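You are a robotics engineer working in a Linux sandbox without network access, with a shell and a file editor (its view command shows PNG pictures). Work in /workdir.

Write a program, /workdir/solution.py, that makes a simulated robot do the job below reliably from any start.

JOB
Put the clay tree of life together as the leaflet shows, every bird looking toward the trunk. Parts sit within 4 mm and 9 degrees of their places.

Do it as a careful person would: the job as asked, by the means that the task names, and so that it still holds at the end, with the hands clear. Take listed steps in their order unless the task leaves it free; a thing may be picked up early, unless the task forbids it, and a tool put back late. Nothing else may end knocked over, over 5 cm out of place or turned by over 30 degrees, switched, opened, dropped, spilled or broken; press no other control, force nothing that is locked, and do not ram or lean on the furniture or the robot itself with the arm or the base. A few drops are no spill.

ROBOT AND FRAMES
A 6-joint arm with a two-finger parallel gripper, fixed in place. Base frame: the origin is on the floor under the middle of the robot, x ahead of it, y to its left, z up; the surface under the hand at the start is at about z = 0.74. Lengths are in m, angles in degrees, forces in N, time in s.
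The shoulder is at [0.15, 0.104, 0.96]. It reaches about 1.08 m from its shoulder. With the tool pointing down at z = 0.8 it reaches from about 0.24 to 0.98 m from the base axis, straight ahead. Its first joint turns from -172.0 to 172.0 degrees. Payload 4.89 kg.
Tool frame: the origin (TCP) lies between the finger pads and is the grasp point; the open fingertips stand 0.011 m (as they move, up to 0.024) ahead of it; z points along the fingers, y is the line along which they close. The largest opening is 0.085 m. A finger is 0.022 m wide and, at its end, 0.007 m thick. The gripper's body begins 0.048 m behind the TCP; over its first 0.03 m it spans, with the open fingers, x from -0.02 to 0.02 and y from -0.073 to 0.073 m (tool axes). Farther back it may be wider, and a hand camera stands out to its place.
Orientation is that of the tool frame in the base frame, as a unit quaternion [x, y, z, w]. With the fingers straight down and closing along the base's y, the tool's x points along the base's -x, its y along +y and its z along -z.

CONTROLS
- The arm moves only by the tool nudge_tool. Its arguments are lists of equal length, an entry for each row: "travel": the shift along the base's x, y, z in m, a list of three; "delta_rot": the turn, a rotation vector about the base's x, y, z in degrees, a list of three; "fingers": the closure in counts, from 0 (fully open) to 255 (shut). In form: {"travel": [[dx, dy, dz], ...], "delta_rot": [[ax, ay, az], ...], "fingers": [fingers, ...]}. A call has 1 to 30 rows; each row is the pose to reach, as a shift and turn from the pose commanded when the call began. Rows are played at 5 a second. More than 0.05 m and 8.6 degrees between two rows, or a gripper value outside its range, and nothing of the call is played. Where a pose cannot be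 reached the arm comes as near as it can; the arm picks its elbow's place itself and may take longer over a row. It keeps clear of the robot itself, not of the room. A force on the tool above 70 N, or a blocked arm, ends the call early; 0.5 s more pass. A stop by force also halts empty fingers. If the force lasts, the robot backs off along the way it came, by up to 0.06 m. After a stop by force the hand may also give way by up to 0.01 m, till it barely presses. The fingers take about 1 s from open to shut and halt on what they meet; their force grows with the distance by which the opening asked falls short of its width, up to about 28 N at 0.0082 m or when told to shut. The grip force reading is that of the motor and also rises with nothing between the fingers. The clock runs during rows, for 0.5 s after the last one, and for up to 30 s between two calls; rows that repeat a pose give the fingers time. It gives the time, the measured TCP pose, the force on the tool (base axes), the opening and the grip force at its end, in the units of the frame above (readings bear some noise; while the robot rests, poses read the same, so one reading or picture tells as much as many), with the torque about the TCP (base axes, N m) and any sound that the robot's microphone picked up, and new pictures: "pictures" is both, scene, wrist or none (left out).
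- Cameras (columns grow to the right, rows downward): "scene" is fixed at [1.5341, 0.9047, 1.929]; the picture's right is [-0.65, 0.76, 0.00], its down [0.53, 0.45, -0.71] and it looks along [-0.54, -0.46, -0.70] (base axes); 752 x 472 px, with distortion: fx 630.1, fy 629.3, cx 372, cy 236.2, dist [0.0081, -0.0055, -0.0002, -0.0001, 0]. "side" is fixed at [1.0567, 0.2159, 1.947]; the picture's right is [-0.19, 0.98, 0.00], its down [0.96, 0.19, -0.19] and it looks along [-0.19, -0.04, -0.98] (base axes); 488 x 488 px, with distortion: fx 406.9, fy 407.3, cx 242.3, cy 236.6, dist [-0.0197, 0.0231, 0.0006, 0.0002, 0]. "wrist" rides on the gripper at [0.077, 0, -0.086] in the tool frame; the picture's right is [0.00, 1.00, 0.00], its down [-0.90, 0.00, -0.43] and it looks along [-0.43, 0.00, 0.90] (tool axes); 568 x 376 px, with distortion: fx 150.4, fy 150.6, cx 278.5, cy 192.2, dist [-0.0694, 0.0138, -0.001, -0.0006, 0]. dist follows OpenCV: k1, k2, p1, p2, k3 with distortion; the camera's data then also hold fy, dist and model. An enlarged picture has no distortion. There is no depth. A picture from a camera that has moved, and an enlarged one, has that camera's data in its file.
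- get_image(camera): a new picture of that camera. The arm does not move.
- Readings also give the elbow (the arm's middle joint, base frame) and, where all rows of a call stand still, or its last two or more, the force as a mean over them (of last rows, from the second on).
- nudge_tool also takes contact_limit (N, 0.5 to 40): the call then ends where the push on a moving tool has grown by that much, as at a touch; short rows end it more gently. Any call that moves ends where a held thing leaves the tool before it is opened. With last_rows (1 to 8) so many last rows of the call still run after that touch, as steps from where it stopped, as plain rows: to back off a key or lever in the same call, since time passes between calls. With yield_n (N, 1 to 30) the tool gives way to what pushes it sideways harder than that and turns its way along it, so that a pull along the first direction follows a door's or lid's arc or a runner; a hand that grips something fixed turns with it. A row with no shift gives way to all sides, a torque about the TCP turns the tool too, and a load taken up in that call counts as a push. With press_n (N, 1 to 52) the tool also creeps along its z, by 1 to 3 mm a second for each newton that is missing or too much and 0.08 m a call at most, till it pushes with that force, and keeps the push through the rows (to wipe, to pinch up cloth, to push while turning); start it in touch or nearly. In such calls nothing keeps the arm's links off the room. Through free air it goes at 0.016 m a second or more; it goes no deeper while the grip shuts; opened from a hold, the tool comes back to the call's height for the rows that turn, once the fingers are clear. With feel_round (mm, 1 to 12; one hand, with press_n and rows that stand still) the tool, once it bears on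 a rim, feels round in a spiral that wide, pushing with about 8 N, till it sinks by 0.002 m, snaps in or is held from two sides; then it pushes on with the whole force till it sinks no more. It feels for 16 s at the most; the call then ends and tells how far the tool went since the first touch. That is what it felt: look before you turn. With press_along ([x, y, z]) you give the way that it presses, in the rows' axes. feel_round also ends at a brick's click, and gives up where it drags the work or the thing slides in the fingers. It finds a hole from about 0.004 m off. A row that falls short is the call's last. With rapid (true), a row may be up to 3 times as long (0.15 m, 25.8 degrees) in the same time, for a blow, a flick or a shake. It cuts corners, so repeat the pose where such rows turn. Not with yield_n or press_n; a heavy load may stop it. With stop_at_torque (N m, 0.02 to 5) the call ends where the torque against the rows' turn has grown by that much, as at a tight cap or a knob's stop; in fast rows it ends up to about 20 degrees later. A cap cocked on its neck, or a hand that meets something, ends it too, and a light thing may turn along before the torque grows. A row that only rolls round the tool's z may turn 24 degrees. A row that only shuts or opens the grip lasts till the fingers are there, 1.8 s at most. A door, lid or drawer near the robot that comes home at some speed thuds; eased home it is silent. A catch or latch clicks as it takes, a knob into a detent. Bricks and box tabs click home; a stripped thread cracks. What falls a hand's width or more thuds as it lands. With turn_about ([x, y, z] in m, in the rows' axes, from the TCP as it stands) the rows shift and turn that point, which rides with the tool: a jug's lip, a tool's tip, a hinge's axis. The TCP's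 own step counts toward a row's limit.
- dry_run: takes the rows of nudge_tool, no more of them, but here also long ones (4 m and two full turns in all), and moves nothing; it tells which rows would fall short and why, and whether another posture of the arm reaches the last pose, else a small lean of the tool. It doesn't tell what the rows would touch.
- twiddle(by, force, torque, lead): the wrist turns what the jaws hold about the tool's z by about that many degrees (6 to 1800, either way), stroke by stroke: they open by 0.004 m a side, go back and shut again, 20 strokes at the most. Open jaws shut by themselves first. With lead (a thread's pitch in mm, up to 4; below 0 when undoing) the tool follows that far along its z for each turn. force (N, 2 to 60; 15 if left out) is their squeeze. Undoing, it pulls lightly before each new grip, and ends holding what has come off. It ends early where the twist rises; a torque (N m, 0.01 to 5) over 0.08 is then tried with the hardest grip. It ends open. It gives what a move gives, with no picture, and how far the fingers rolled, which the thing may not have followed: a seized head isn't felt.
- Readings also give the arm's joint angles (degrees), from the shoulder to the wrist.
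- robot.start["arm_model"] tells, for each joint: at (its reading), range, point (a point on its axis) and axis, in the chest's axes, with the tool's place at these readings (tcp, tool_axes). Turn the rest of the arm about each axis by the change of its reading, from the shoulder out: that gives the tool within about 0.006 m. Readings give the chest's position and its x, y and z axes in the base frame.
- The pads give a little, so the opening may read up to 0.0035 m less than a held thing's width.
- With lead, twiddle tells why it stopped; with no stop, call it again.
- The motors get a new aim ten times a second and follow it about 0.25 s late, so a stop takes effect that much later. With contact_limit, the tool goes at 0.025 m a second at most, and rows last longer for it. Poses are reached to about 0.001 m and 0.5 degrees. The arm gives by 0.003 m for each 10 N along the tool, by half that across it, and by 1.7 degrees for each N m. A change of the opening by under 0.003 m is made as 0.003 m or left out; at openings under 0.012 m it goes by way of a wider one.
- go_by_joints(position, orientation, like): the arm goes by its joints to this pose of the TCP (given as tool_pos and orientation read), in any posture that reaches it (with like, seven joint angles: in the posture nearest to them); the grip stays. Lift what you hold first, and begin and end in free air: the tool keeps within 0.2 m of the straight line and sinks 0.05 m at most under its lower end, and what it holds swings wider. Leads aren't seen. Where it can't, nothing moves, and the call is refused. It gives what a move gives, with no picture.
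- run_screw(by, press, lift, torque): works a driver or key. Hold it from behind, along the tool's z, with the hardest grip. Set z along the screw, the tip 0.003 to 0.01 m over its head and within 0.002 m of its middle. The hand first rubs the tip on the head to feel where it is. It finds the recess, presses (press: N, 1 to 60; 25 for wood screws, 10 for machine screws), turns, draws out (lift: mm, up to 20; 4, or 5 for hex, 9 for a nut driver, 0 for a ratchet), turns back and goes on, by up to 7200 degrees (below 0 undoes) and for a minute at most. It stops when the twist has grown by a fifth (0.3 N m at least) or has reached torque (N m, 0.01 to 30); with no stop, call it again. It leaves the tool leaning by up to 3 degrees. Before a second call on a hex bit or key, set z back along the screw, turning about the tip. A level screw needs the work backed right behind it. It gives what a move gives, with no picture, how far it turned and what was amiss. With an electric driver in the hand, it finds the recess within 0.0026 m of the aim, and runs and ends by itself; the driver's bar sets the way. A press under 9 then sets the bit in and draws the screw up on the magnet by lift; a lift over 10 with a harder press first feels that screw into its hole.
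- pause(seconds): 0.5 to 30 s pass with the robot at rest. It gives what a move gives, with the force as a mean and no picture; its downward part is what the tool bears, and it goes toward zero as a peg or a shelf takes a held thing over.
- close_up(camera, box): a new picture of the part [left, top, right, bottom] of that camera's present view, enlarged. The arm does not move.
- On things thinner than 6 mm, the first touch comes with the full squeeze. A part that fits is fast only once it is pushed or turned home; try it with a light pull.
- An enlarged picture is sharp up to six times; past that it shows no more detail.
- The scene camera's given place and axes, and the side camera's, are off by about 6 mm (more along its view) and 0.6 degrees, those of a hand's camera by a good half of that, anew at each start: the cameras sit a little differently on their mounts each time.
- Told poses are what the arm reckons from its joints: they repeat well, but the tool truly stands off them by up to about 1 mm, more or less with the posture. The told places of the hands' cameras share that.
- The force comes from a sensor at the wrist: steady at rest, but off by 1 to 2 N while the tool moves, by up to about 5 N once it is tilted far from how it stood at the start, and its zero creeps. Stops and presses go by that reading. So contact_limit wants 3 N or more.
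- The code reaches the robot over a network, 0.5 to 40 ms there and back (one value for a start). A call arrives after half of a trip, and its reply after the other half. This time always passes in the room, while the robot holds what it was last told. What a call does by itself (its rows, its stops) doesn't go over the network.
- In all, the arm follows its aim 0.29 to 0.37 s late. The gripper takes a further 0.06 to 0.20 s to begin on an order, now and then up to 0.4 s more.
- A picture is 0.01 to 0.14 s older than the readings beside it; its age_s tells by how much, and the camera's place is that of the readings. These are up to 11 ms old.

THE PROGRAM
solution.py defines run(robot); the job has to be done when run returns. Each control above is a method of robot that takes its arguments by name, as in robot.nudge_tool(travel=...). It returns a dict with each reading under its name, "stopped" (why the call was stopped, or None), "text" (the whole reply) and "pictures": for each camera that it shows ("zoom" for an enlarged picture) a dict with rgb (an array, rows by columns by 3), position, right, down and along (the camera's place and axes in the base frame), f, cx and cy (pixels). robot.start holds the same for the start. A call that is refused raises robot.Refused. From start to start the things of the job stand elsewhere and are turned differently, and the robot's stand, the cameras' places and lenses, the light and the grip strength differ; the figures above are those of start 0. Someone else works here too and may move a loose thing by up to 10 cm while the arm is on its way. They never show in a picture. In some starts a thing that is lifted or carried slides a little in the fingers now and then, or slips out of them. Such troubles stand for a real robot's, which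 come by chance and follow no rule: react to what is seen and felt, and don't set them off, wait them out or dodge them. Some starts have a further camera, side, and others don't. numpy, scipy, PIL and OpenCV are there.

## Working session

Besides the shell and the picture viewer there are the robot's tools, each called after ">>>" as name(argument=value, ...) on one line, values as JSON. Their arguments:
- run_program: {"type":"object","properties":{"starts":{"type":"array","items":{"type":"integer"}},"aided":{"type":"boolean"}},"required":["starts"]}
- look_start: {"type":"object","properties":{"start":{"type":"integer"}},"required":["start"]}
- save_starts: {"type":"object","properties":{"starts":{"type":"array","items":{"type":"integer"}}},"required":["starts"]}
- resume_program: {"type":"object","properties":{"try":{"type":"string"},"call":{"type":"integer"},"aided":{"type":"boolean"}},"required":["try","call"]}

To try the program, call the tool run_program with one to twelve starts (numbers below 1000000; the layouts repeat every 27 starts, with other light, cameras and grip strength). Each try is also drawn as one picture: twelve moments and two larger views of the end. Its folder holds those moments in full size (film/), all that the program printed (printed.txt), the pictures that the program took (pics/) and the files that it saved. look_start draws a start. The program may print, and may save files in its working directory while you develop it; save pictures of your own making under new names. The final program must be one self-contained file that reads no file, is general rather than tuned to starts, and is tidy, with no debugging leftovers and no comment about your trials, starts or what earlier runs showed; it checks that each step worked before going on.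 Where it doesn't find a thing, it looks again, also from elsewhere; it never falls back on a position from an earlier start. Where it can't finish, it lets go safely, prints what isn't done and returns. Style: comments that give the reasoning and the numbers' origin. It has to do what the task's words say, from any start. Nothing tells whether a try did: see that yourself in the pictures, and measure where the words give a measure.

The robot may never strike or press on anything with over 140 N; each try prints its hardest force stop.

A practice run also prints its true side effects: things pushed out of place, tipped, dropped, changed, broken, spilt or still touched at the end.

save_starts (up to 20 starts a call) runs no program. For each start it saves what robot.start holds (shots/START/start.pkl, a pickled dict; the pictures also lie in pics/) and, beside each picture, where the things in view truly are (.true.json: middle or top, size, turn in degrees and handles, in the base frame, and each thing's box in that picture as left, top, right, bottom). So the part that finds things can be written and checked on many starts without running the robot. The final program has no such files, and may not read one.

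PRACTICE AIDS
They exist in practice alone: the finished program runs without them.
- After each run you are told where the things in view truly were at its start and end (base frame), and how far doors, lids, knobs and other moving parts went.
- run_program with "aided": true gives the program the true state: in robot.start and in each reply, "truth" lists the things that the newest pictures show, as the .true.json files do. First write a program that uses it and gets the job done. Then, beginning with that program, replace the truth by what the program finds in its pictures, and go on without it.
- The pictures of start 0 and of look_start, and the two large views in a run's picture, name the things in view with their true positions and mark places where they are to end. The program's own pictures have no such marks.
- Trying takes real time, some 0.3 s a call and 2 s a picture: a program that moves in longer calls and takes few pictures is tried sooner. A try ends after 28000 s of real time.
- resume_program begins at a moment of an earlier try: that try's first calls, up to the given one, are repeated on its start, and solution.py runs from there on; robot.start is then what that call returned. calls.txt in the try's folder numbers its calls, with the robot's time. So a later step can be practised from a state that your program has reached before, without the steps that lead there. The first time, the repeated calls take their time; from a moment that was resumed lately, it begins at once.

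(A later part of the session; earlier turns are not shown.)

```bash
cd /workdir/dev; ls -la; wc -l p*.py; cat make.py hooks.py
```

```text
total 448
drwxr-xr-x 3 agent agent  4096 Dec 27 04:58 .
drwxr-xr-x 8 agent agent  4096 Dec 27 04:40 ..
-rw-r--r-- 1 agent agent  1358 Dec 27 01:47 a1.py
-rw-r--r-- 1 agent agent  1226 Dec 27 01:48 a2.py
-rw-r--r-- 1 agent agent   868 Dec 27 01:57 a3.py
-rw-r--r-- 1 agent agent   519 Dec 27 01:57 a4.py
-rw-r--r-- 1 agent agent  1371 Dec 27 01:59 a5.py
-rw-r--r-- 1 agent agent  1286 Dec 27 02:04 a6.py
drwxr-xr-x 2 agent agent  4096 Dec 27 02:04 bak
-rw-r--r-- 1 agent agent  2610 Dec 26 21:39 base0.py
-rw-r--r-- 1 agent agent  1918 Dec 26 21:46 base1.py
-rw-r--r-- 1 agent agent  4962 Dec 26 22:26 boards.pkl
-rw-r--r-- 1 agent agent   784 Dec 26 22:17 colours0.py
-rw-r--r-- 1 agent agent   712 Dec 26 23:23 core.py
-rw-r--r-- 1 agent agent   168 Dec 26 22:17 devlib.py
-rw-r--r-- 1 agent agent   388 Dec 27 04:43 ed.py
-rw-r--r-- 1 agent agent   997 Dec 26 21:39 ex1.py
-rw-r--r-- 1 agent agent  1576 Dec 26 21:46 ex2.py
-rw-r--r-- 1 agent agent  2588 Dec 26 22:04 ex3.py
-rw-r--r-- 1 agent agent  1903 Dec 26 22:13 ex4.py
-rw-r--r-- 1 agent agent  3809 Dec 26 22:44 ex5.py
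-rw-r--r-- 1 agent agent   639 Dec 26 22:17 foot1.pkl
-rw-r--r-- 1 agent agent  5653 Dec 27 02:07 hooks.py
-rw-r--r-- 1 agent agent   834 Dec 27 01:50 hooks_ex.py
-rw-r--r-- 1 agent agent  1595 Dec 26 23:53 hooks_meas.py
-rw-r--r-- 1 agent agent   478 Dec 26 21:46 ik_test.py
-rw-r--r-- 1 agent agent   614 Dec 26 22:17 m1.py
-rw-r--r-- 1 agent agent  2236 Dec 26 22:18 m2.py
-rw-r--r-- 1 agent agent  4942 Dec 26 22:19 m3.py
-rw-r--r-- 1 agent agent   803 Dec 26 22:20 m4.py
-rw-r--r-- 1 agent agent  3776 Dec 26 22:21 m5.py
-rw-r--r-- 1 agent agent   904 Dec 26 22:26 m6.py
-rw-r--r-- 1 agent agent  1488 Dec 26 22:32 m7.py
-rw-r--r-- 1 agent agent   409 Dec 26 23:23 make.py
-rw-r--r-- 1 agent agent  7386 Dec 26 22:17 measure.py
-rw-r--r-- 1 agent agent   635 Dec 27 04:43 mkscenes.py
-rw-r--r-- 1 agent agent  8456 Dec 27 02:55 p1_geom.py
-rw-r--r-- 1 agent agent  9616 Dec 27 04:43 p2_shapes.py
-rw-r--r-- 1 agent agent  1154 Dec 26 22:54 p2a_colours.py
-rw-r--r-- 1 agent agent 13568 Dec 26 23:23 p3_vision.py
-rw-r--r-- 1 agent agent  4894 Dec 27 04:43 p4_body.py
-rw-r--r-- 1 agent agent 18426 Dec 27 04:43 p5_scene.py
-rw-r--r-- 1 agent agent 18421 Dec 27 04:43 p6_plan.py
-rw-r--r-- 1 agent agent  6649 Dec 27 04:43 p7_arm.py
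-rw-r--r-- 1 agent agent 30469 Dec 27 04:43 p8_job.py
-rw-r--r-- 1 agent agent  1791 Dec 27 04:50 probe_links.py
-rw-r--r-- 1 agent agent  2443 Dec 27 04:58 probe_links2.py
-rw-r--r-- 1 agent agent  1538 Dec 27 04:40 rv.py
-rw-r--r-- 1 agent agent 16669 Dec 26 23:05 sa.pkl
-rw-r--r-- 1 agent agent 16669 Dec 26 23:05 sb.pkl
-rw-r--r-- 1 agent agent 45086 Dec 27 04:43 scenes.pkl
-rw-r--r-- 1 agent agent  2165 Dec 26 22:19 shapes1.pkl
-rw-r--r-- 1 agent agent  2762 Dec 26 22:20 shapes2.pkl
-rw-r--r-- 1 agent agent   958 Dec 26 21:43 sheet.py
-rw-r--r-- 1 agent agent  1310 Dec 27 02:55 t_audit.py
-rw-r--r-- 1 agent agent   554 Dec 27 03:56 t_board.py
-rw-r--r-- 1 agent agent  1390 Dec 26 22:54 t_detect.py
-rw-r--r-- 1 agent agent   698 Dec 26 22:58 t_false.py
-rw-r--r-- 1 agent agent   924 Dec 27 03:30 t_foot.py
-rw-r--r-- 1 agent agent  2307 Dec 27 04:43 t_plan.py
-rw-r--r-- 1 agent agent  1090 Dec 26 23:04 t_scenes.py
-rw-r--r-- 1 agent agent  2370 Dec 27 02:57 t_stuck.py
-rw-r--r-- 1 agent agent  2658 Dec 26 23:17 t_why.py
-rw-r--r-- 1 agent agent   815 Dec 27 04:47 t_x.py
-rw-r--r-- 1 agent agent   619 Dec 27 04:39 t_y.py
   205 p1_geom.py
   182 p2_shapes.py
    21 p2a_colours.py
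   275 p3_vision.py
    89 p4_body.py
   348 p5_scene.py
   337 p6_plan.py
   121 p7_arm.py
   598 p8_job.py
    26 probe_links.py
    38 probe_links2.py
  2240 total
import sys
from devlib import src
parts=['p1_geom.py','p2a_colours.py','p2_shapes.py','p3_vision.py','p4_body.py','p5_scene.py','p6_plan.py','p7_arm.py','p8_job.py']
import os
if os.path.exists('p0_head.py'): parts.insert(0,'p0_head.py')
text=''.join(open(p).read() for p in parts+sys.argv[1:])
compile(text,'solution.py','exec'); open('/workdir/solution.py','w').write(text); print(text.count('\n'),'lines')


# ======================= development hooks (not in the final file) =======================
import pickle, time, traceback
LOG=dict(views=[],events=[]); JOB=[None]
def _f(v,k=1000,n=1): return '('+','.join(f'{x*k:.{n}f}' for x in np.ravel(v))+')'
def _rel(a,b):
    d=inverse(a)@b; return _f(d[:3,3])+_f(rotation_vector(d),1)
def say(*a):
    with open('log.txt','a') as f: _print(f'[{_T[0]:4.0f}]',*a,file=f)
_T=[0]; TAG=['']; SLOT=[None]; _print=print
_note=Arm.note
def note(self,reply):
    _note(self,reply); _T[0]=reply.get('t',0); self.reply=reply
    txt=reply.get('text','')
    for w in ('heard',):
        if w in txt: say('   TEXT',[l for l in txt.splitlines() if w in l]); break
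Arm.note=note
_look=Arm.look
def look(self,points,load=None):
    v=_look(self,points,load); v.n=len(LOG['views']); J=JOB[0]; S=J.scene
    th=S.things+([S.held] if S.held else [])
    LOG['views'].append(dict(rgb=cv2.imencode('.png',v.rgb)[1],f=v.f,centre=v.centre,told=v.told,camera=v.camera,hand=v.hand,grey=v.grey.copy(),width=self.width,t=_T[0],tag=TAG[0],force=self.force,tool=self.tool,slot=SLOT[0] and J.steps.index(SLOT[0]),slots=[th.index(x.thing) if x.thing in th else None for x in J.steps],
        things=[(t.kind.name,t.place,t.slot is not None) for t in th],board=S.board.copy(),leaflet=S.leaflet,held=S.held and (S.held.kind.name,J.grip,-1)))
    return v
Arm.look=look
_feel=Arm.feel
def feel(self,goal,step,limit):
    a=self.tool; r=_feel(self,goal,step,limit)
    if r or step<0.002: say(f'   feel from {_f((a-goal)[:3,3])} to {_f((self.tool-goal)[:3,3])} F{_f(self.force,1)}',(r or '')[:60])
    return r
Arm.feel=feel
_mf=Arm.move_fingers
def mf(self,o):
    _mf(self,o)
    if o==0: say(f'   shut {self.width*1000:.1f} F{_f(self.force,1)}')
Arm.move_fingers=mf
_fit=fit
FITS=[]
def fit(shape,place,views,*a,**k):
    r=_fit(shape,place,views,*a,**k); FITS.append((r,place,shape)); del FITS[:-80]; return r
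def _ag(f): return f'{f.agreement:.2f}/{f.count}'
def wrapm(cls,name,before=None,after=None):
    orig=getattr(cls,name)
    def w(self,*a,**k):
        c=before(self,*a,**k) if before else None
        try: r=orig(self,*a,**k)
        except Exception as e:
            if after: after(self,c,e,*a,**k)
            raise
        if after: after(self,c,r,*a,**k)
        return r
    setattr(cls,name,w)
def _things(J): return '; '.join(f'{t.kind.name}{_f(t.centre,1,3)}{t.tilt:.0f}{"?"*bool(t.doubtful)}' for t in J.scene.loose() if t.doubtful)+' MISSING '+str([k.name for k in J.scene.missing()])
def _nv(): return f'v{len(LOG["views"])-1}'
wrapm(Job,'calibrate_on_foot',None,lambda J,c,r:say('calib',_nv(),r,'corr',_rel(np.eye(4),J.arm.correction),'foot',_f(J.scene.foot.place[:3,3],1,4),round(heading(J.scene.foot.place[:3,0]),1),[_ag(f[0]) for f in FITS[-5:]]))
wrapm(Job,'survey',None,lambda J,c,r,v:say('survey',_nv(),_things(J)))
wrapm(Job,'follow_tree',None,lambda J,c,r,v:say('follow_tree',_nv(),_f(J.scene.foot.place[:3,3],1,4),round(heading(J.scene.foot.place[:3,0]),1)))
wrapm(Job,'inspect',lambda J,t:t.place,lambda J,c,r,t:say('inspect',_nv(),t.kind.name,_rel(c,t.place),f'tilt {t.tilt:.0f}',r or ''))
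wrapm(Job,'take',lambda J,m:say(f'TAKE {m.thing.kind.name} at {_f(m.thing.centre,1,3)} tilt {m.thing.tilt:.0f} cost {m.cost:.1f} az {m.grasp.azimuth} pitch {m.grasp.pitch} w {m.grasp.width*1000:.0f} manner {m.grasp.manner} way {m.way[2]*1000:.0f} to {_f(m.goal[:3,3],1,3)}'))
_judge=Scene.judge; MER=[]
def judge(self,*a,**k):
    r=_judge(self,*a,**k); MER.append(round(float(r[0]),2)); del MER[:-8]; return r
Scene.judge=judge
wrapm(Job,'confirm',lambda J,t:(MER.clear(),t.place)[1],lambda J,c,r,t:say('   confirm',_nv(),_rel(c,t.place),sorted(MER)[::-1][:2],r or ''))
wrapm(Job,'close_on',None,lambda J,c,r,m:say('   near',_nv(),_ag(FITS[-1][0]),_rel(FITS[-1][1],FITS[-1][0].place)))
wrapm(Job,'look_at_load',lambda J,*a:J.grip,lambda J,c,r,*a:say('   load',_nv(),_rel(c,J.grip),' '.join(_ag(f[0]) for f in FITS[-3:]),f'w {J.arm.width*1000:.1f}'))
def _tw(J,s):
    return f'twist {wrap(2*(heading(s.thing.place[:3,0])-heading(J.scene.foot.place[:3,0])))/2:.1f}'
QUIET=[False]
wrapm(Job,'refit',lambda J,s,v:(s.thing.place,SLOT[0] and SLOT[0].seat()),lambda J,c,r,s,v:QUIET[0] or say('   refit',s.kind.name,_nv(),_ag(FITS[-1][0]),*(('seat moved',_rel(c[1],SLOT[0].seat())) if SLOT[0] and SLOT[0].parent is s else ('moved',_rel(c[0],s.thing.place),'off',s.parent and _rel(s.seat(),s.thing.place))),_tw(J,s)))
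wrapm(Job,'is_on',None,lambda J,c,r,s,g:say('   is_on',_nv(),r,f'gap {g*1000:.1f}',_ag(FITS[-2][0]),_ag(FITS[-1][0])))
wrapm(Job,'mount',lambda J,m,s:SLOT.__setitem__(0,s),lambda J,c,r,m,s:SLOT.__setitem__(0,None))
AUD=[]
_adm=Slot.admits
def adm(self,place):
    r=_adm(self,place)
    if QUIET[0]:
        off=inverse(self.seat())@place; AUD.append(f'{self.kind.name[:9]} {_ag(FITS[-1][0])} {np.linalg.norm(off[:3,3])*1000:.1f}mm {angle(off[:3,2],Z):.1f}d'+('' if r else ' BAD'))
    return r
Slot.admits=adm
wrapm(Job,'audit',lambda J:(QUIET.__setitem__(0,True),AUD.clear()),lambda J,c,r:(QUIET.__setitem__(0,False),say('AUDIT',_nv(),r,'; '.join(AUD),[_tw(J,s) for s in J.steps if s.thing and 'bough' in s.kind.name])))
def print(*a,**k):
    if not str(a[0]).startswith('Placed'): _print(*a,**k)
    say('>>',*a)
_init=Job.__init__
def init(self,robot):
    _init(self,robot); JOB[0]=self
Job.__init__=init
_run=run
def run(robot):
    try: _run(robot)
    except Exception: print(traceback.format_exc())
    finally:
        J=JOB[0]; LOG['things']=[(t.kind.name,t.place,t.slot is not None) for t in J.scene.things]
        pickle.dump(LOG,open('views.pkl','wb')); say('cpu',time.process_time())
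```

```bash
cd /workdir/dev; cat p1_geom.py p2a_colours.py p2_shapes.py p4_body.py
```

```text
import copy
import functools
import itertools

import cv2
import numpy as np
from scipy.spatial import cKDTree
from scipy.spatial.transform import Rotation

MM = 0.001
X, Y, Z = np.eye(3)
inverse = np.linalg.inv


# ---------------------------------------------------------------------------
# Poses: 4x4 matrices, in metres and degrees
# ---------------------------------------------------------------------------

def unit(v):
    return v / np.maximum(np.linalg.norm(v, axis=-1, keepdims=True), 1e-12)


def pose(place=(0, 0, 0), axes=np.eye(3)):
    out = np.eye(4)
    out[:3, :3], out[:3, 3] = axes, place
    return out


def rotation(vector):
    """The matrix of a rotation vector given in degrees."""
    return cv2.Rodrigues(np.radians(np.asarray(vector, float)))[0]


def turn(axis, degrees):
    return pose(axes=rotation(np.asarray(axis) * degrees))


def rotation_vector(matrix):
    return Rotation.from_matrix(matrix[:3, :3]).as_rotvec(degrees=True)


def apply(t, points):
    return np.asarray(points) @ t[:3, :3].T + t[:3, 3]


def shifted(t, by):
    return pose(t[:3, 3] + by, t[:3, :3])


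def between(a, b, share):
    """The pose that share of the way from a to b."""
    turned = rotation(rotation_vector(b[:3, :3] @ a[:3, :3].T) * share)
    return pose(a[:3, 3] + (b[:3, 3] - a[:3, 3]) * share, turned @ a[:3, :3])


def angle(a, b):
    return np.degrees(np.arccos(np.clip(np.dot(unit(a), unit(b)), -1, 1)))


def apart(a, b):
    """Distance and angle between two poses."""
    cosine = (np.sum(a[:3, :3] * b[:3, :3]) - 1) / 2
    return np.linalg.norm(a[:3, 3] - b[:3, 3]), np.degrees(np.arccos(np.clip(cosine, -1, 1)))


def heading(v):
    return np.degrees(np.arctan2(v[1], v[0]))


def wrap(degrees):
    return (degrees + 180) % 360 - 180


def swing(a, b):
    """The smallest rotation (vector, degrees) that takes direction a to b."""
    return unit(np.cross(a, b)) * angle(a, b)


# ---------------------------------------------------------------------------
# Shapes: unions of simple convex solids, which rays can be cast at
# ---------------------------------------------------------------------------
# A solid is (form, colour, middle, half axes as columns, taper), given in mm.
# In its own unit coordinates u, a ball is |u| <= 1; a rod (round) and a block
# (square) span |u_z| <= 1 and have the half widths 1 + taper * u_z.

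BALL, ROD, BLOCK = range(3)
CORNERS = np.array(list(itertools.product((-1, 1), repeat=3)))


def ball(colour, middle, radii, pitch=0, yaw=0):
    axes = rotation(Z * yaw) @ rotation(Y * pitch) * radii
    return [(BALL, colour, np.array(middle, float), axes, (0, 0))]


def rod(colour, start, end, r0, r1):
    start, end = np.array(start, float), np.array(end, float)
    along = unit(end - start)
    across = unit(np.cross(along, X if abs(along[1]) > 0.9 else Y))
    r = (r0 + r1) / 2
    axes = np.c_[across * r, np.cross(along, across) * r, (end - start) / 2]
    return [(ROD, colour, (start + end) / 2, axes, ((r1 - r) / r,) * 2)]


def lathe(colour, profile, x=0):
    """Upright rods through the (radius, height) points of a profile."""
    return [solid for (r0, z0), (r1, z1) in zip(profile, profile[1:]) if z1 > z0
            for solid in rod(colour, (x, 0, z0), (x, 0, z1), r0, r1)]


def drum(colour, r, height, bevel):
    return lathe(colour, [(r - bevel, 0), (r, bevel), (r, height - bevel), (r - bevel, height)])


def band(colour, r, z0, z1):
    return lathe(colour, [(r, z0), (r, z1)])


def block(colour, low, high, narrowing=0):
    low, high = np.array(low, float), np.array(high, float)
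    half = (high - low) / 2 - np.array([1, 1, 0]) * narrowing / 2
    return [(BLOCK, colour, (low + high) / 2, np.diag(half), tuple(-narrowing / 2 / half[:2]))]


def tenon(colour, x, z, length, width, height, bevel=1):
    a, b, shoulder = length / 2, width / 2, z + height - 2 * bevel
    return (block(colour, (x - a, -b, z - 1), (x + a, b, shoulder))
            + block(colour, (x - a, -b, shoulder), (x + a, b, z + height), bevel))


def skin(form, middle, axes, taper, spacing):
    """Points on a solid's surface, about `spacing` apart."""
    steps = [np.linspace(-1, 1, 2 * int(h / spacing) + 3) for h in np.linalg.norm(axes, axis=0)]
    u = np.stack(np.meshgrid(*steps), -1).reshape(-1, 3)
    u = u[abs(u).max(1) > 0.999]
    if form == BALL:
        u = unit(u)
    elif form == ROD:
        u[:, :2] = unit(u[:, :2]) * abs(u[:, :2]).max(1, keepdims=True)
    u[:, :2] *= 1 + taper * u[:, 2:]
    return u @ axes.T + middle


class Shape:
    def __init__(self, solids):
        form, colour, middle, axes, taper = zip(*solids)
        self.form = np.array(form)
        self.colour = np.array([COLOUR_NAMES.index(c) for c in colour] + [-1])
        self.middle, self.axes = np.array(middle) * MM, np.array(axes) * MM
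        self.taper = np.array(taper, float)
        self.to_unit = np.linalg.inv(self.axes)
        half = np.linalg.norm(self.axes, axis=1)
        wide = half[:, :2] * (1 + abs(self.taper))
        self.reach = np.choose(self.form, [half.max(1), np.hypot(wide[:, 0], half[:, 2]),
                                           np.hypot(np.hypot(*wide.T), half[:, 2])])
        spacing = min(max(2 * MM, half.max() / 25), 8 * MM)
        self.skins = [skin(*solid, spacing) for solid in zip(self.form, self.middle, self.axes, self.taper)]
        points = np.vstack(self.skins)
        self.points = points[np.unique(np.round(points / spacing), axis=0, return_index=True)[1]]
        self.low, self.high = points.min(0), points.max(0)
        self.centre = (self.low + self.high) / 2
        self.radius = np.linalg.norm(points - self.centre, axis=1).max()
        self.corners = (CORNERS @ self.axes.transpose(0, 2, 1) + self.middle[:, None]).reshape(-1, 3)

    def gap(self, points):
        """The least distance from points (in the shape's frame) to a shape made of blocks."""
        half = np.linalg.norm(self.axes, axis=1)
        directions = (self.axes / half[:, None]).transpose(1, 0, 2).reshape(3, -1)
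        along = points @ directions - np.einsum('qi,qij->qj', self.middle, self.axes / half[:, None]).ravel()
        outside = np.maximum(abs(along) - half.ravel(), 0) ** 2
        return np.sqrt((outside[:, 0::3] + outside[:, 1::3] + outside[:, 2::3]).min(initial=1))

    def cast(self, place, origin, rays):
        """Depth (inf for a miss) and colour (-1) at which unit rays meet the shape at `place`."""
        rays = rays @ place[:3, :3]
        offset = apply(inverse(place), origin) - self.middle
        # Only pairs of a ray and a solid whose bounding ball it meets are worked out.
        ray, solid = np.nonzero((offset ** 2).sum(1) - (rays @ offset.T) ** 2 < self.reach ** 2)
        ox, oy, oz = np.einsum('qij,qj->qi', self.to_unit, offset)[solid].T
        dx, dy, dz = np.einsum('nij,nj->ni', self.to_unit[solid], rays[ray]).T + 1e-9
        form, (kx, ky) = self.form[solid], self.taper[solid].T
        near = np.minimum((-1 - oz) / dz, (1 - oz) / dz)
        far = np.maximum((-1 - oz) / dz, (1 - oz) / dz)
        square = np.where(form == BALL, 1, -kx ** 2)
        a = dx ** 2 + dy ** 2 + square * dz ** 2
        b = ox * dx + oy * dy + (square * oz - kx) * dz
        c = ox ** 2 + oy ** 2 + (square * oz - 2 * kx) * oz - 1
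        disc = b * b - a * c
        root = np.sqrt(np.maximum(disc, 0))
        enter, leave = (-b - root) / a, (-b + root) / a
        # A ray steeper than a cone's side stays inside it on the wide end.
        enter = np.where((a < 0) & (kx * dz < 0), -np.inf, enter)
        leave = np.where((a < 0) & (kx * dz > 0), np.inf, np.where(disc < 0, -np.inf, leave))
        flat = form == BLOCK
        enter[flat], leave[flat] = -np.inf, np.inf
        for o, d, k in ((ox, dx, kx), (-ox, -dx, kx), (oy, dy, ky), (-oy, -dy, ky)):
            rate = (d - k * dz)[flat]
            t = (1 + k * oz - o)[flat] / rate
            enter[flat] = np.maximum(enter[flat], np.where(rate < 0, t, -np.inf))
            leave[flat] = np.minimum(leave[flat], np.where(rate > 0, t, np.inf))
        near, far = np.maximum(near, enter), np.minimum(far, leave)
        hits = np.nonzero((near < far) & (near > 0))[0]
        hits = hits[np.argsort(-near[hits])]  # the nearest hit of a ray is written last
        depth, first = np.full(len(rays), np.inf), np.full(len(rays), -1)
        depth[ray[hits]], first[ray[hits]] = near[hits], solid[hits]
        return depth, self.colour[first]


# ---------------------------------------------------------------------------
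# The paints: hue and its half width (degrees), saturation from and to, value
# from and to. They are taken relative to the grey board, which cancels the
# camera's exposure and colour cast.
# ---------------------------------------------------------------------------

COLOURS = {
    'blue': (229, 10, 0.35, 1, 0.15, 2), 'pink': (329, 12, 0.35, 1, 0.25, 2),
    'orange': (23, 5, 0.58, 1, 0.35, 2), 'yellow': (44, 8, 0.55, 1, 0.3, 2),
    'teal': (188, 10, 0.3, 1, 0.15, 2), 'red': (359, 7, 0.42, 1, 0.25, 2),
    'purple': (268, 11, 0.28, 1, 0.2, 2), 'stem': (107, 15, 0.28, 1, 0.12, 2),
    'bough': (133, 15, 0.24, 1, 0.12, 2), 'leaf': (93, 12, 0.3, 1, 0.2, 2),
    'clay': (21, 5, 0.33, 0.68, 0.35, 2), 'wax': (42, 14, 0.12, 0.35, 0.45, 2),
    'white': (0, 180, 0, 0.12, 0.8, 2), 'steel': (0, 180, 0, 0.16, 0.45, 1.05),
    'hole': (188, 25, 0.25, 1, 0, 0.45), 'wood': (29, 5, 0.38, 0.6, 0.4, 1.6),
    'board': (0, 180, 0, 0.04, 0.5, 1.1), 'black': (0, 180, 0, 0.3, 0, 0.6),
}
COLOUR_NAMES = list(COLOURS)
COLOUR_TABLE = np.array(list(COLOURS.values()), np.float32)


# ---------------------------------------------------------------------------
# The kit. Sizes (mm) were measured on enlarged pictures from several sides.
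# A part's origin is the middle of its underside; x is the long way of its
# socket and tenon, which for a bird is the way it looks.
# ---------------------------------------------------------------------------

def circle(radius, count):
    """(x, y, degrees) of evenly spaced places."""
    return [(radius * np.cos(np.radians(a)), radius * np.sin(np.radians(a)), a)
            for a in np.arange(count) * 360 / count]


def foot_solids():
    solids = lathe('clay', [(70, 0), (70, 22), (17.4, 42)]) + tenon('clay', 0, 42, 18, 12, 17)
    for x, y, a in circle(49.2, 12):
        solids += ball('stem', (x, y, 30), (11.7, 5.7, 2.5), yaw=a)
    return solids


def trunk_solids(colour, height):
    solids = drum(colour, 17, height, 0.9) + tenon('clay', 0, height, 18, 12, 17)
    solids += band('white', 17.15, 5, 8) + band('white', 17.15, height - 8, height - 5)
    for x, y, a in circle(16.5, 8):
        solids += ball('yellow', (x, y, height / 2), (1.2, 2.7, 2.7), yaw=a)
    return solids


def bough_solids(stations):
    solids = drum('bough', 18, 30, 0.9) + band('yellow', 18.15, 12, 18) + tenon('clay', 0, 30, 18, 12, 17)
    arm = [(16, 15), (34, 10.1), (stations[-1] - 17.5, 10.1), (stations[-1], 14)]
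    for side in (-1, 1):
        for (x0, z0), (x1, z1) in zip(arm, arm[1:]):
            solids += rod('bough', (side * x0, 0, z0), (side * x1, 0, z1), 6.4, 6.4)
        for number, x in enumerate(stations):
            solids += lathe('white', [(6, 12), (11.7, 20.5), (12, 24)], side * x)
            solids += (tenon('steel', side * x, 24, 8, 4, 12) if number < 2
                       else lathe('steel', [(3, 24), (3, 34), (2, 36)], side * x))
            for y in (-6, 6):
                solids += ball('leaf', (side * (x - 20), y, 11), (9.2, 1.8, 4), pitch=-side * 25)
    return solids


def bird_solids(colour, wing):
    return (drum('stem', 9, 15, 1) + ball(colour, (0, 0, 23), (13.8, 8.45, 8.95))
            + ball(colour, (10.5, 0, 34), (5.95,) * 3) + rod('orange', (15, 0, 34), (21.6, 0, 34), 2.2, 0.2)
            + ball(colour, (-14, 0, 28.8), (10.1, 4.45, 2.3), pitch=44)
            + ball(wing, (-2, -7.4, 24), (8.45, 1.75, 4.5), pitch=20)
            + ball(wing, (-2, 7.4, 24), (8.45, 1.75, 4.5), pitch=20))


def flower_solids(colour):
    solids = drum('stem', 9, 15, 1) + ball('yellow', (0, 0, 29), (7, 5.5, 7))
    for x, z, _ in circle(10.7, 8):
        solids += ball(colour, (x, 0, 29 + z), (5.6, 4.15, 5.6))
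    return solids


def cup_solids():
    # The holes for the candle and for the pin are drawn as dark spots.
    return (drum('teal', 14, 30, 0.7) + band('white', 14.15, 20, 24)
            + band('hole', 7.4, 29, 30.03) + band('hole', 3.4, -0.03, 1))


def sun_solids():
    solids = drum('yellow', 16, 21.7, 1) + rod('yellow', (0, -4, 44), (0, 4, 44), 23, 23)
    for side in (-1, 1):
        solids += rod('yellow', (0, 4 * side, 44), (0, 7.1 * side, 44), 23, 19.7)
    for x, z, a in circle(1, 12):
        if not 210 < a < 330:
            solids += rod('orange', (23 * x, 0, 44 + 23 * z), (32 * x, 0, 44 + 32 * z), 4, 1)
    return solids


def candle_solids():
    return lathe('wax', [(7, 0), (7, 60), (2.8, 66.2)])


class Kind:
    """A sort of part: how many the kit has, after what spin (degrees; 0 if it is round) it
    looks the same again, the colours and size (mm) of the spots that give it away, and
    the holds that it offers."""

    def __init__(self, name, solids, count, symmetry, keys, spot, holds):
        self.name, self.shape, self.count, self.symmetry = name, Shape(solids), count, symmetry
        self.keys, self.spot, self.holds = [COLOUR_NAMES.index(key) for key in keys], spot * MM, holds
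        self.lean = 2 if name == 'candle' else 0.2  # degrees; a candle has play in its holder


# A hold: the height (mm) at which the pads meet the part, how far their tips reach past
# that, the part's width there, the directions of closing (degrees off the part's y, either
# way), a cost, and how the part behaves. It stays put in a FIRM hold, which may be used on
# the tree, and in a PINCH between two points; it turns toward the pads in a SWIVEL.
FIRM, PINCH, SWIVEL = range(3)
ANY = range(0, 91, 15)
STEM_HOLDS = [(11, 5, 18, [0], 0, FIRM), (11, 5, 18, [15], 0.3, SWIVEL),
              (11, 5, 18, [30], 0.8, SWIVEL), (11, 5, 18, [42], 1.4, SWIVEL), (7, 5, 18, [75, 90], 0, PINCH)]
BIRD_HOLDS = STEM_HOLDS + [(34, 12, 43, [90], 0.8, PINCH)]
FLOWER_HOLDS = STEM_HOLDS + [(29, 7, 32, [90], 0.6, PINCH), (29, 7, 11, [0], 1, PINCH)]
SUN_HOLDS = [(44, 12, 14.2, [0], 0, FIRM), (13, 6, 32, [0, 15], 0.3, FIRM), (11, 5, 32, [60, 75, 90], 0.5, PINCH),
             (44, 12, 14.2, [15, 30], 1, SWIVEL), (44, 12, 14.2, [42], 1.6, SWIVEL), (44, 8, 64, [90], 1.5, PINCH)]
BOUGH_HOLDS = [(39, 5, 12, [0], 0, FIRM), (39, 5, 18, [90], 0.4, FIRM), (20, 8, 36, [0, 15, 30, 45], 0.5, FIRM)]


def trunk_holds(height):
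    return [(height - 14, 10, 34, ANY, 0, FIRM), (height + 9, 5, 12, [0], 0.3, FIRM),
            (height + 9, 5, 18, [90], 0.5, FIRM)]


# Large things come first, so that they claim their pixels before the small ones are sought.
KINDS = {kind.name: kind for kind in (
    Kind('foot', foot_solids(), 1, 30, ['clay'], 35, []),
    Kind('long bough', bough_solids((48, 92, 135)), 1, 180, ['bough'], 12, BOUGH_HOLDS),
    Kind('short bough', bough_solids((46, 90)), 1, 180, ['bough'], 12, BOUGH_HOLDS),
    Kind('short trunk', trunk_solids('red', 45), 1, 180, ['red'], 12, trunk_holds(45)),
    Kind('tall trunk', trunk_solids('purple', 62), 1, 180, ['purple'], 12, trunk_holds(62)),
    Kind('sun', sun_solids(), 1, 180, ['yellow'], 12, SUN_HOLDS),
    Kind('cup', cup_solids(), 2, 0, ['teal'], 9, [(18, 8, 28, ANY, 0, FIRM)]),
    Kind('blue bird', bird_solids('blue', 'yellow'), 2, 360, ['blue'], 6, BIRD_HOLDS),
    Kind('pink flower', flower_solids('pink'), 2, 180, ['pink'], 6, FLOWER_HOLDS),
    Kind('candle', candle_solids(), 2, 0, ['wax'], 6, [(50, 8, 14, ANY, 0, FIRM), (36, 8, 14, ANY, 0.5, FIRM)]),
    Kind('orange flower', flower_solids('orange'), 2, 180, ['orange', 'stem'], 5, FLOWER_HOLDS),
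    Kind('white bird', bird_solids('white', 'teal'), 2, 360, ['teal', 'stem', 'white'], 4, BIRD_HOLDS),
)}

# The board's origin is the middle of its top, with y toward the leaflet. It carries two
# wooden pegs for the boughs and two wooden holders for the candles.
BOARD_HALF, BOARD_THICKNESS = np.array([420, 165]) * MM, 12 * MM
BOARD = Shape(block('board', (-420, -165, -0.3), (420, 165, 0)))
BOARD_RIM = Shape([solid for side in (-1, 1) for solid in
                   block('board', (-428, 165 * side - 8, -1), (428, 165 * side + 8, 0))
                   + block('board', (420 * side - 8, -173, -1), (420 * side + 8, 173, 0))])
FITTINGS = [(Shape(tenon('wood', 0, 0, 18, 12, 17)), pose((x, 0.123, 0))) for x in (-0.255, 0.225)]
FITTINGS += [(Shape(drum('wood', 13, 12, 0.8)), pose((x, -0.085, 0))) for x in (-0.045, 0.045)]
HAND_ROOM = Shape(ball('board', (0, 0, 0), (45, 45, 20)))  # what the fingers need round a part
# The leaflet's origin is the middle of its lower edge; it leans back at 60 degrees.
LEAFLET = Shape([(BLOCK, 'white', rotation(X * 60) @ (0, 151, 0), rotation(X * 60) * (210.5, 151, 0.5), (0, 0))])


class Slot:
    """A place on the tree: `x` and `z` (mm) on the part below, over a joint `depth` deep."""

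    def __init__(self, kind, parent, x, z, depth):
        self.kind, self.parent, self.depth, self.thing = KINDS[kind], parent, depth * MM, None
        # A part on the +x side is turned round, so that every bird looks toward the trunk.
        self.offset = pose((x * MM, 0, z * MM)) @ turn(Z, 180 * (x > 0))
        self.lever = abs(x) * MM + (parent.lever if parent else 0)  # the distance from the trunk

    def seat(self):
        """The pose that its part is to have: on the real part below, if that is there yet."""
        below = self.parent.thing.place if self.parent.thing else self.parent.seat()
        return below @ self.offset

    def admits(self, place):
        """Whether a pose is that of the seat, with a margin inside the job's 4 mm and 9 degrees."""
        off, symmetry = inverse(self.seat()) @ place, self.kind.symmetry
        spin = abs(wrap(heading(off[:3, 0]) * 360 / symmetry)) * symmetry / 360 if symmetry else 0
        return np.linalg.norm(off[:3, 3]) < 3.5 * MM and np.hypot(angle(off[:3, 2], Z), spin) < 8

    @property
    def bough(self):
        return self if 'bough' in self.kind.name else self.parent.bough

    def rests_on(self, other):
        return self is other or (self.parent is not None and self.parent.rests_on(other))


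def leaflet_steps(root):
    """The slots in the order of the leaflet's steps 2 to 10; step 1 is the foot."""
    def pair(kind, parent, x):
        return [Slot(kind, parent, side * x, 24, 12) for side in (-1, 1)]

    short_trunk = Slot('short trunk', root, 0, 42, 17)
    long_bough = Slot('long bough', short_trunk, 0, 45, 17)
    cups = pair('cup', long_bough, 135)
    tall_trunk = Slot('tall trunk', long_bough, 0, 30, 17)
    short_bough = Slot('short bough', tall_trunk, 0, 62, 17)
    return ([short_trunk, long_bough] + pair('pink flower', long_bough, 48) + pair('blue bird', long_bough, 92)
            + cups + [tall_trunk, short_bough] + pair('orange flower', short_bough, 46)
            + pair('white bird', short_bough, 90) + [Slot('sun', short_bough, 0, 30, 17)]
            + [Slot('candle', cup, 0, 15, 15) for cup in cups])


# ---------------------------------------------------------------------------
# The robot's own body
# ---------------------------------------------------------------------------

DOWN = np.diag([-1.0, 1, -1])  # fingers down, the camera on the robot's side
PAD_WIDTH, PAD_LENGTH = 22 * MM, 37.5 * MM
# Widths (mm) that the fingers reach at some closures (counts).
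CLOSURES, WIDTHS = (255, 215, 170, 130, 100, 0), (0, 13.1, 28.5, 41.7, 52.0, 85.1)


def knuckle(opening):
    """Where (y, z in mm) a finger hangs on its 57.5 mm link, which swings as the hand shuts."""
    y = opening / MM / 2 + 7.5
    return np.array([y, np.sqrt(57.5 ** 2 - (y - 13.2) ** 2) - 77.5])


def tip_length(opening):
    """How far the fingertips stand ahead of the TCP."""
    return (knuckle(opening)[1] + 44.5) * MM


def bar(start, end, width, thickness):
    """A link of the hand between two (y, z) points."""
    start, end = np.r_[0, start], np.r_[0, end]
    along = unit(end - start)
    axes = np.c_[X * width, np.cross(along, X) * thickness, end - start + along * thickness * 0.8] / 2
    return [(BLOCK, 'black', (start + end) / 2, axes, (0, 0))]


@functools.lru_cache(None)
def hand_shape(millimetres):
    """The gripper at an opening, in the tool frame. The two pads come first."""
    joint = knuckle(millimetres * MM)
    swung = np.arctan2(37, 44) - np.arctan2(joint[0] - 13.2, joint[1] + 77.5)
    pivot = np.array([30.6, -83.5])
    crank = pivot + 31.8 * np.array([np.cos(swung - 0.13), np.sin(swung - 0.13)])
    heel = joint + (18, -6.5)
    links = [(joint + (-4, 9.6), joint + (-4, 41.7), 22, 7), (joint + (2.5, 2), joint + (2.5, 35), 14, 7.5),
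             (joint, heel, 28, 13), (heel, joint + (3, 13), 14, 9), ((13.2, -77.5), joint, 35, 13),
             (crank, heel, 28, 14), (pivot, crank, 27, 14), ((33, -84), (9, -56), 30, 18)]
    solids = [solid for start, end, width, thickness in links for side in ((1, 1), (-1, 1))
              for solid in bar(np.multiply(start, side), np.multiply(end, side), width, thickness)]
    solids += block('black', (-24, -40, -100), (24, 40, -78)) + block('black', (-38, -38, -150), (38, 38, -99))
    # A box on one side of the body; on the other the camera and its bracket.
    solids += block('black', (-54, -17, -127), (-31, 17, -85))
    solids += [(BLOCK, 'black', np.array([82.0, 0, -102]), rotation(Y * -25.5) * 12.5, (0, 0))]
    solids += [(BLOCK, 'black', np.array([54.0, 0, -116]), rotation(Y * -23) * (20, 8, 6), (0, 0))]
    return Shape(solids)


class Posture:
    """The arm's joint angles and links for a tool pose, with the elbow up. The lengths are
    those of the arm model: 0.425 and 0.392 m for the long links, then 0.134 m sideways,
    0.1 m on, and 0.242 m along the tool."""

    # The links' radii at both ends, as seen in pictures. The upper arm counts as the hull
    # round its two joint housings, which is as wide as two rods side by side.
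    RADII = np.array([(61, 61), (61, 61), (60, 60), (52, 42), (44, 44), (44, 44), (42, 42)]) * MM

    def __init__(self, tool, shoulder):
        z = tool[:3, 2]
        wrist = tool[:3, 3] - 0.242 * z - shoulder
        pan = np.arctan2(wrist[1], wrist[0]) - np.arcsin(0.134 / max(np.hypot(*wrist[:2]), 0.135))
        ahead, side = np.array([np.cos(pan), np.sin(pan), 0]), np.array([-np.sin(pan), np.cos(pan), 0])
        pitch = np.arctan2(z @ ahead, -z[2])
        on, across = ahead * np.cos(pitch) + Z * np.sin(pitch), np.arcsin(np.clip(z @ side, -1, 1))
        end = wrist - 0.134 * side - 0.1 * on
        bend = np.arccos(np.clip((end @ end - 0.425 ** 2 - 0.392 ** 2) / (2 * 0.425 * 0.392), -1, 1))
        lift = np.arctan2(end @ ahead, end[2]) - np.arctan2(0.392 * np.sin(bend), 0.425 + 0.392 * np.cos(bend))
        roll = np.arctan2(tool[:3, 1] @ on, -tool[:3, 0] @ on)
        self.angles = np.degrees([pan, lift, bend, pitch, across, roll])
        # This keeps it off the joints' stops, the stretched elbow and the wrist's singular line.
        self.valid = np.all(abs(self.angles - (0, 10, 82, 0, 0, 0)) < (160, 85, 63, 80, 66, 169))
        elbow = 0.425 * (ahead * np.sin(lift) + Z * np.cos(lift))
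        self.links = shoulder + np.array([
            (0.1 * side, elbow + 0.1 * side), (0.18 * side, elbow + 0.18 * side),
            (elbow, elbow + 0.1 * side), (elbow + 0.007 * side, end + 0.007 * side),
            (end - 0.03 * side, end + 0.134 * side), (wrist - 0.125 * on, wrist),
            (wrist - 0.025 * z, wrist + 0.09 * z)])


def tool_at(angles, shoulder):
    """The tool pose for a Posture's angles."""
    pan, lift, bend, pitch, across, roll = angles
    wrist = turn(Z, pan) @ turn(Y, lift) @ pose((0, 0.134, 0.425)) @ turn(Y, bend) @ pose((0, 0, 0.392))
    wrist = wrist @ turn(Y, -lift - bend - pitch) @ pose((0.1, 0, 0)) @ turn(X, across)
    return shifted(wrist @ pose((0, 0, -0.242), DOWN) @ turn(Z, roll), shoulder)
```

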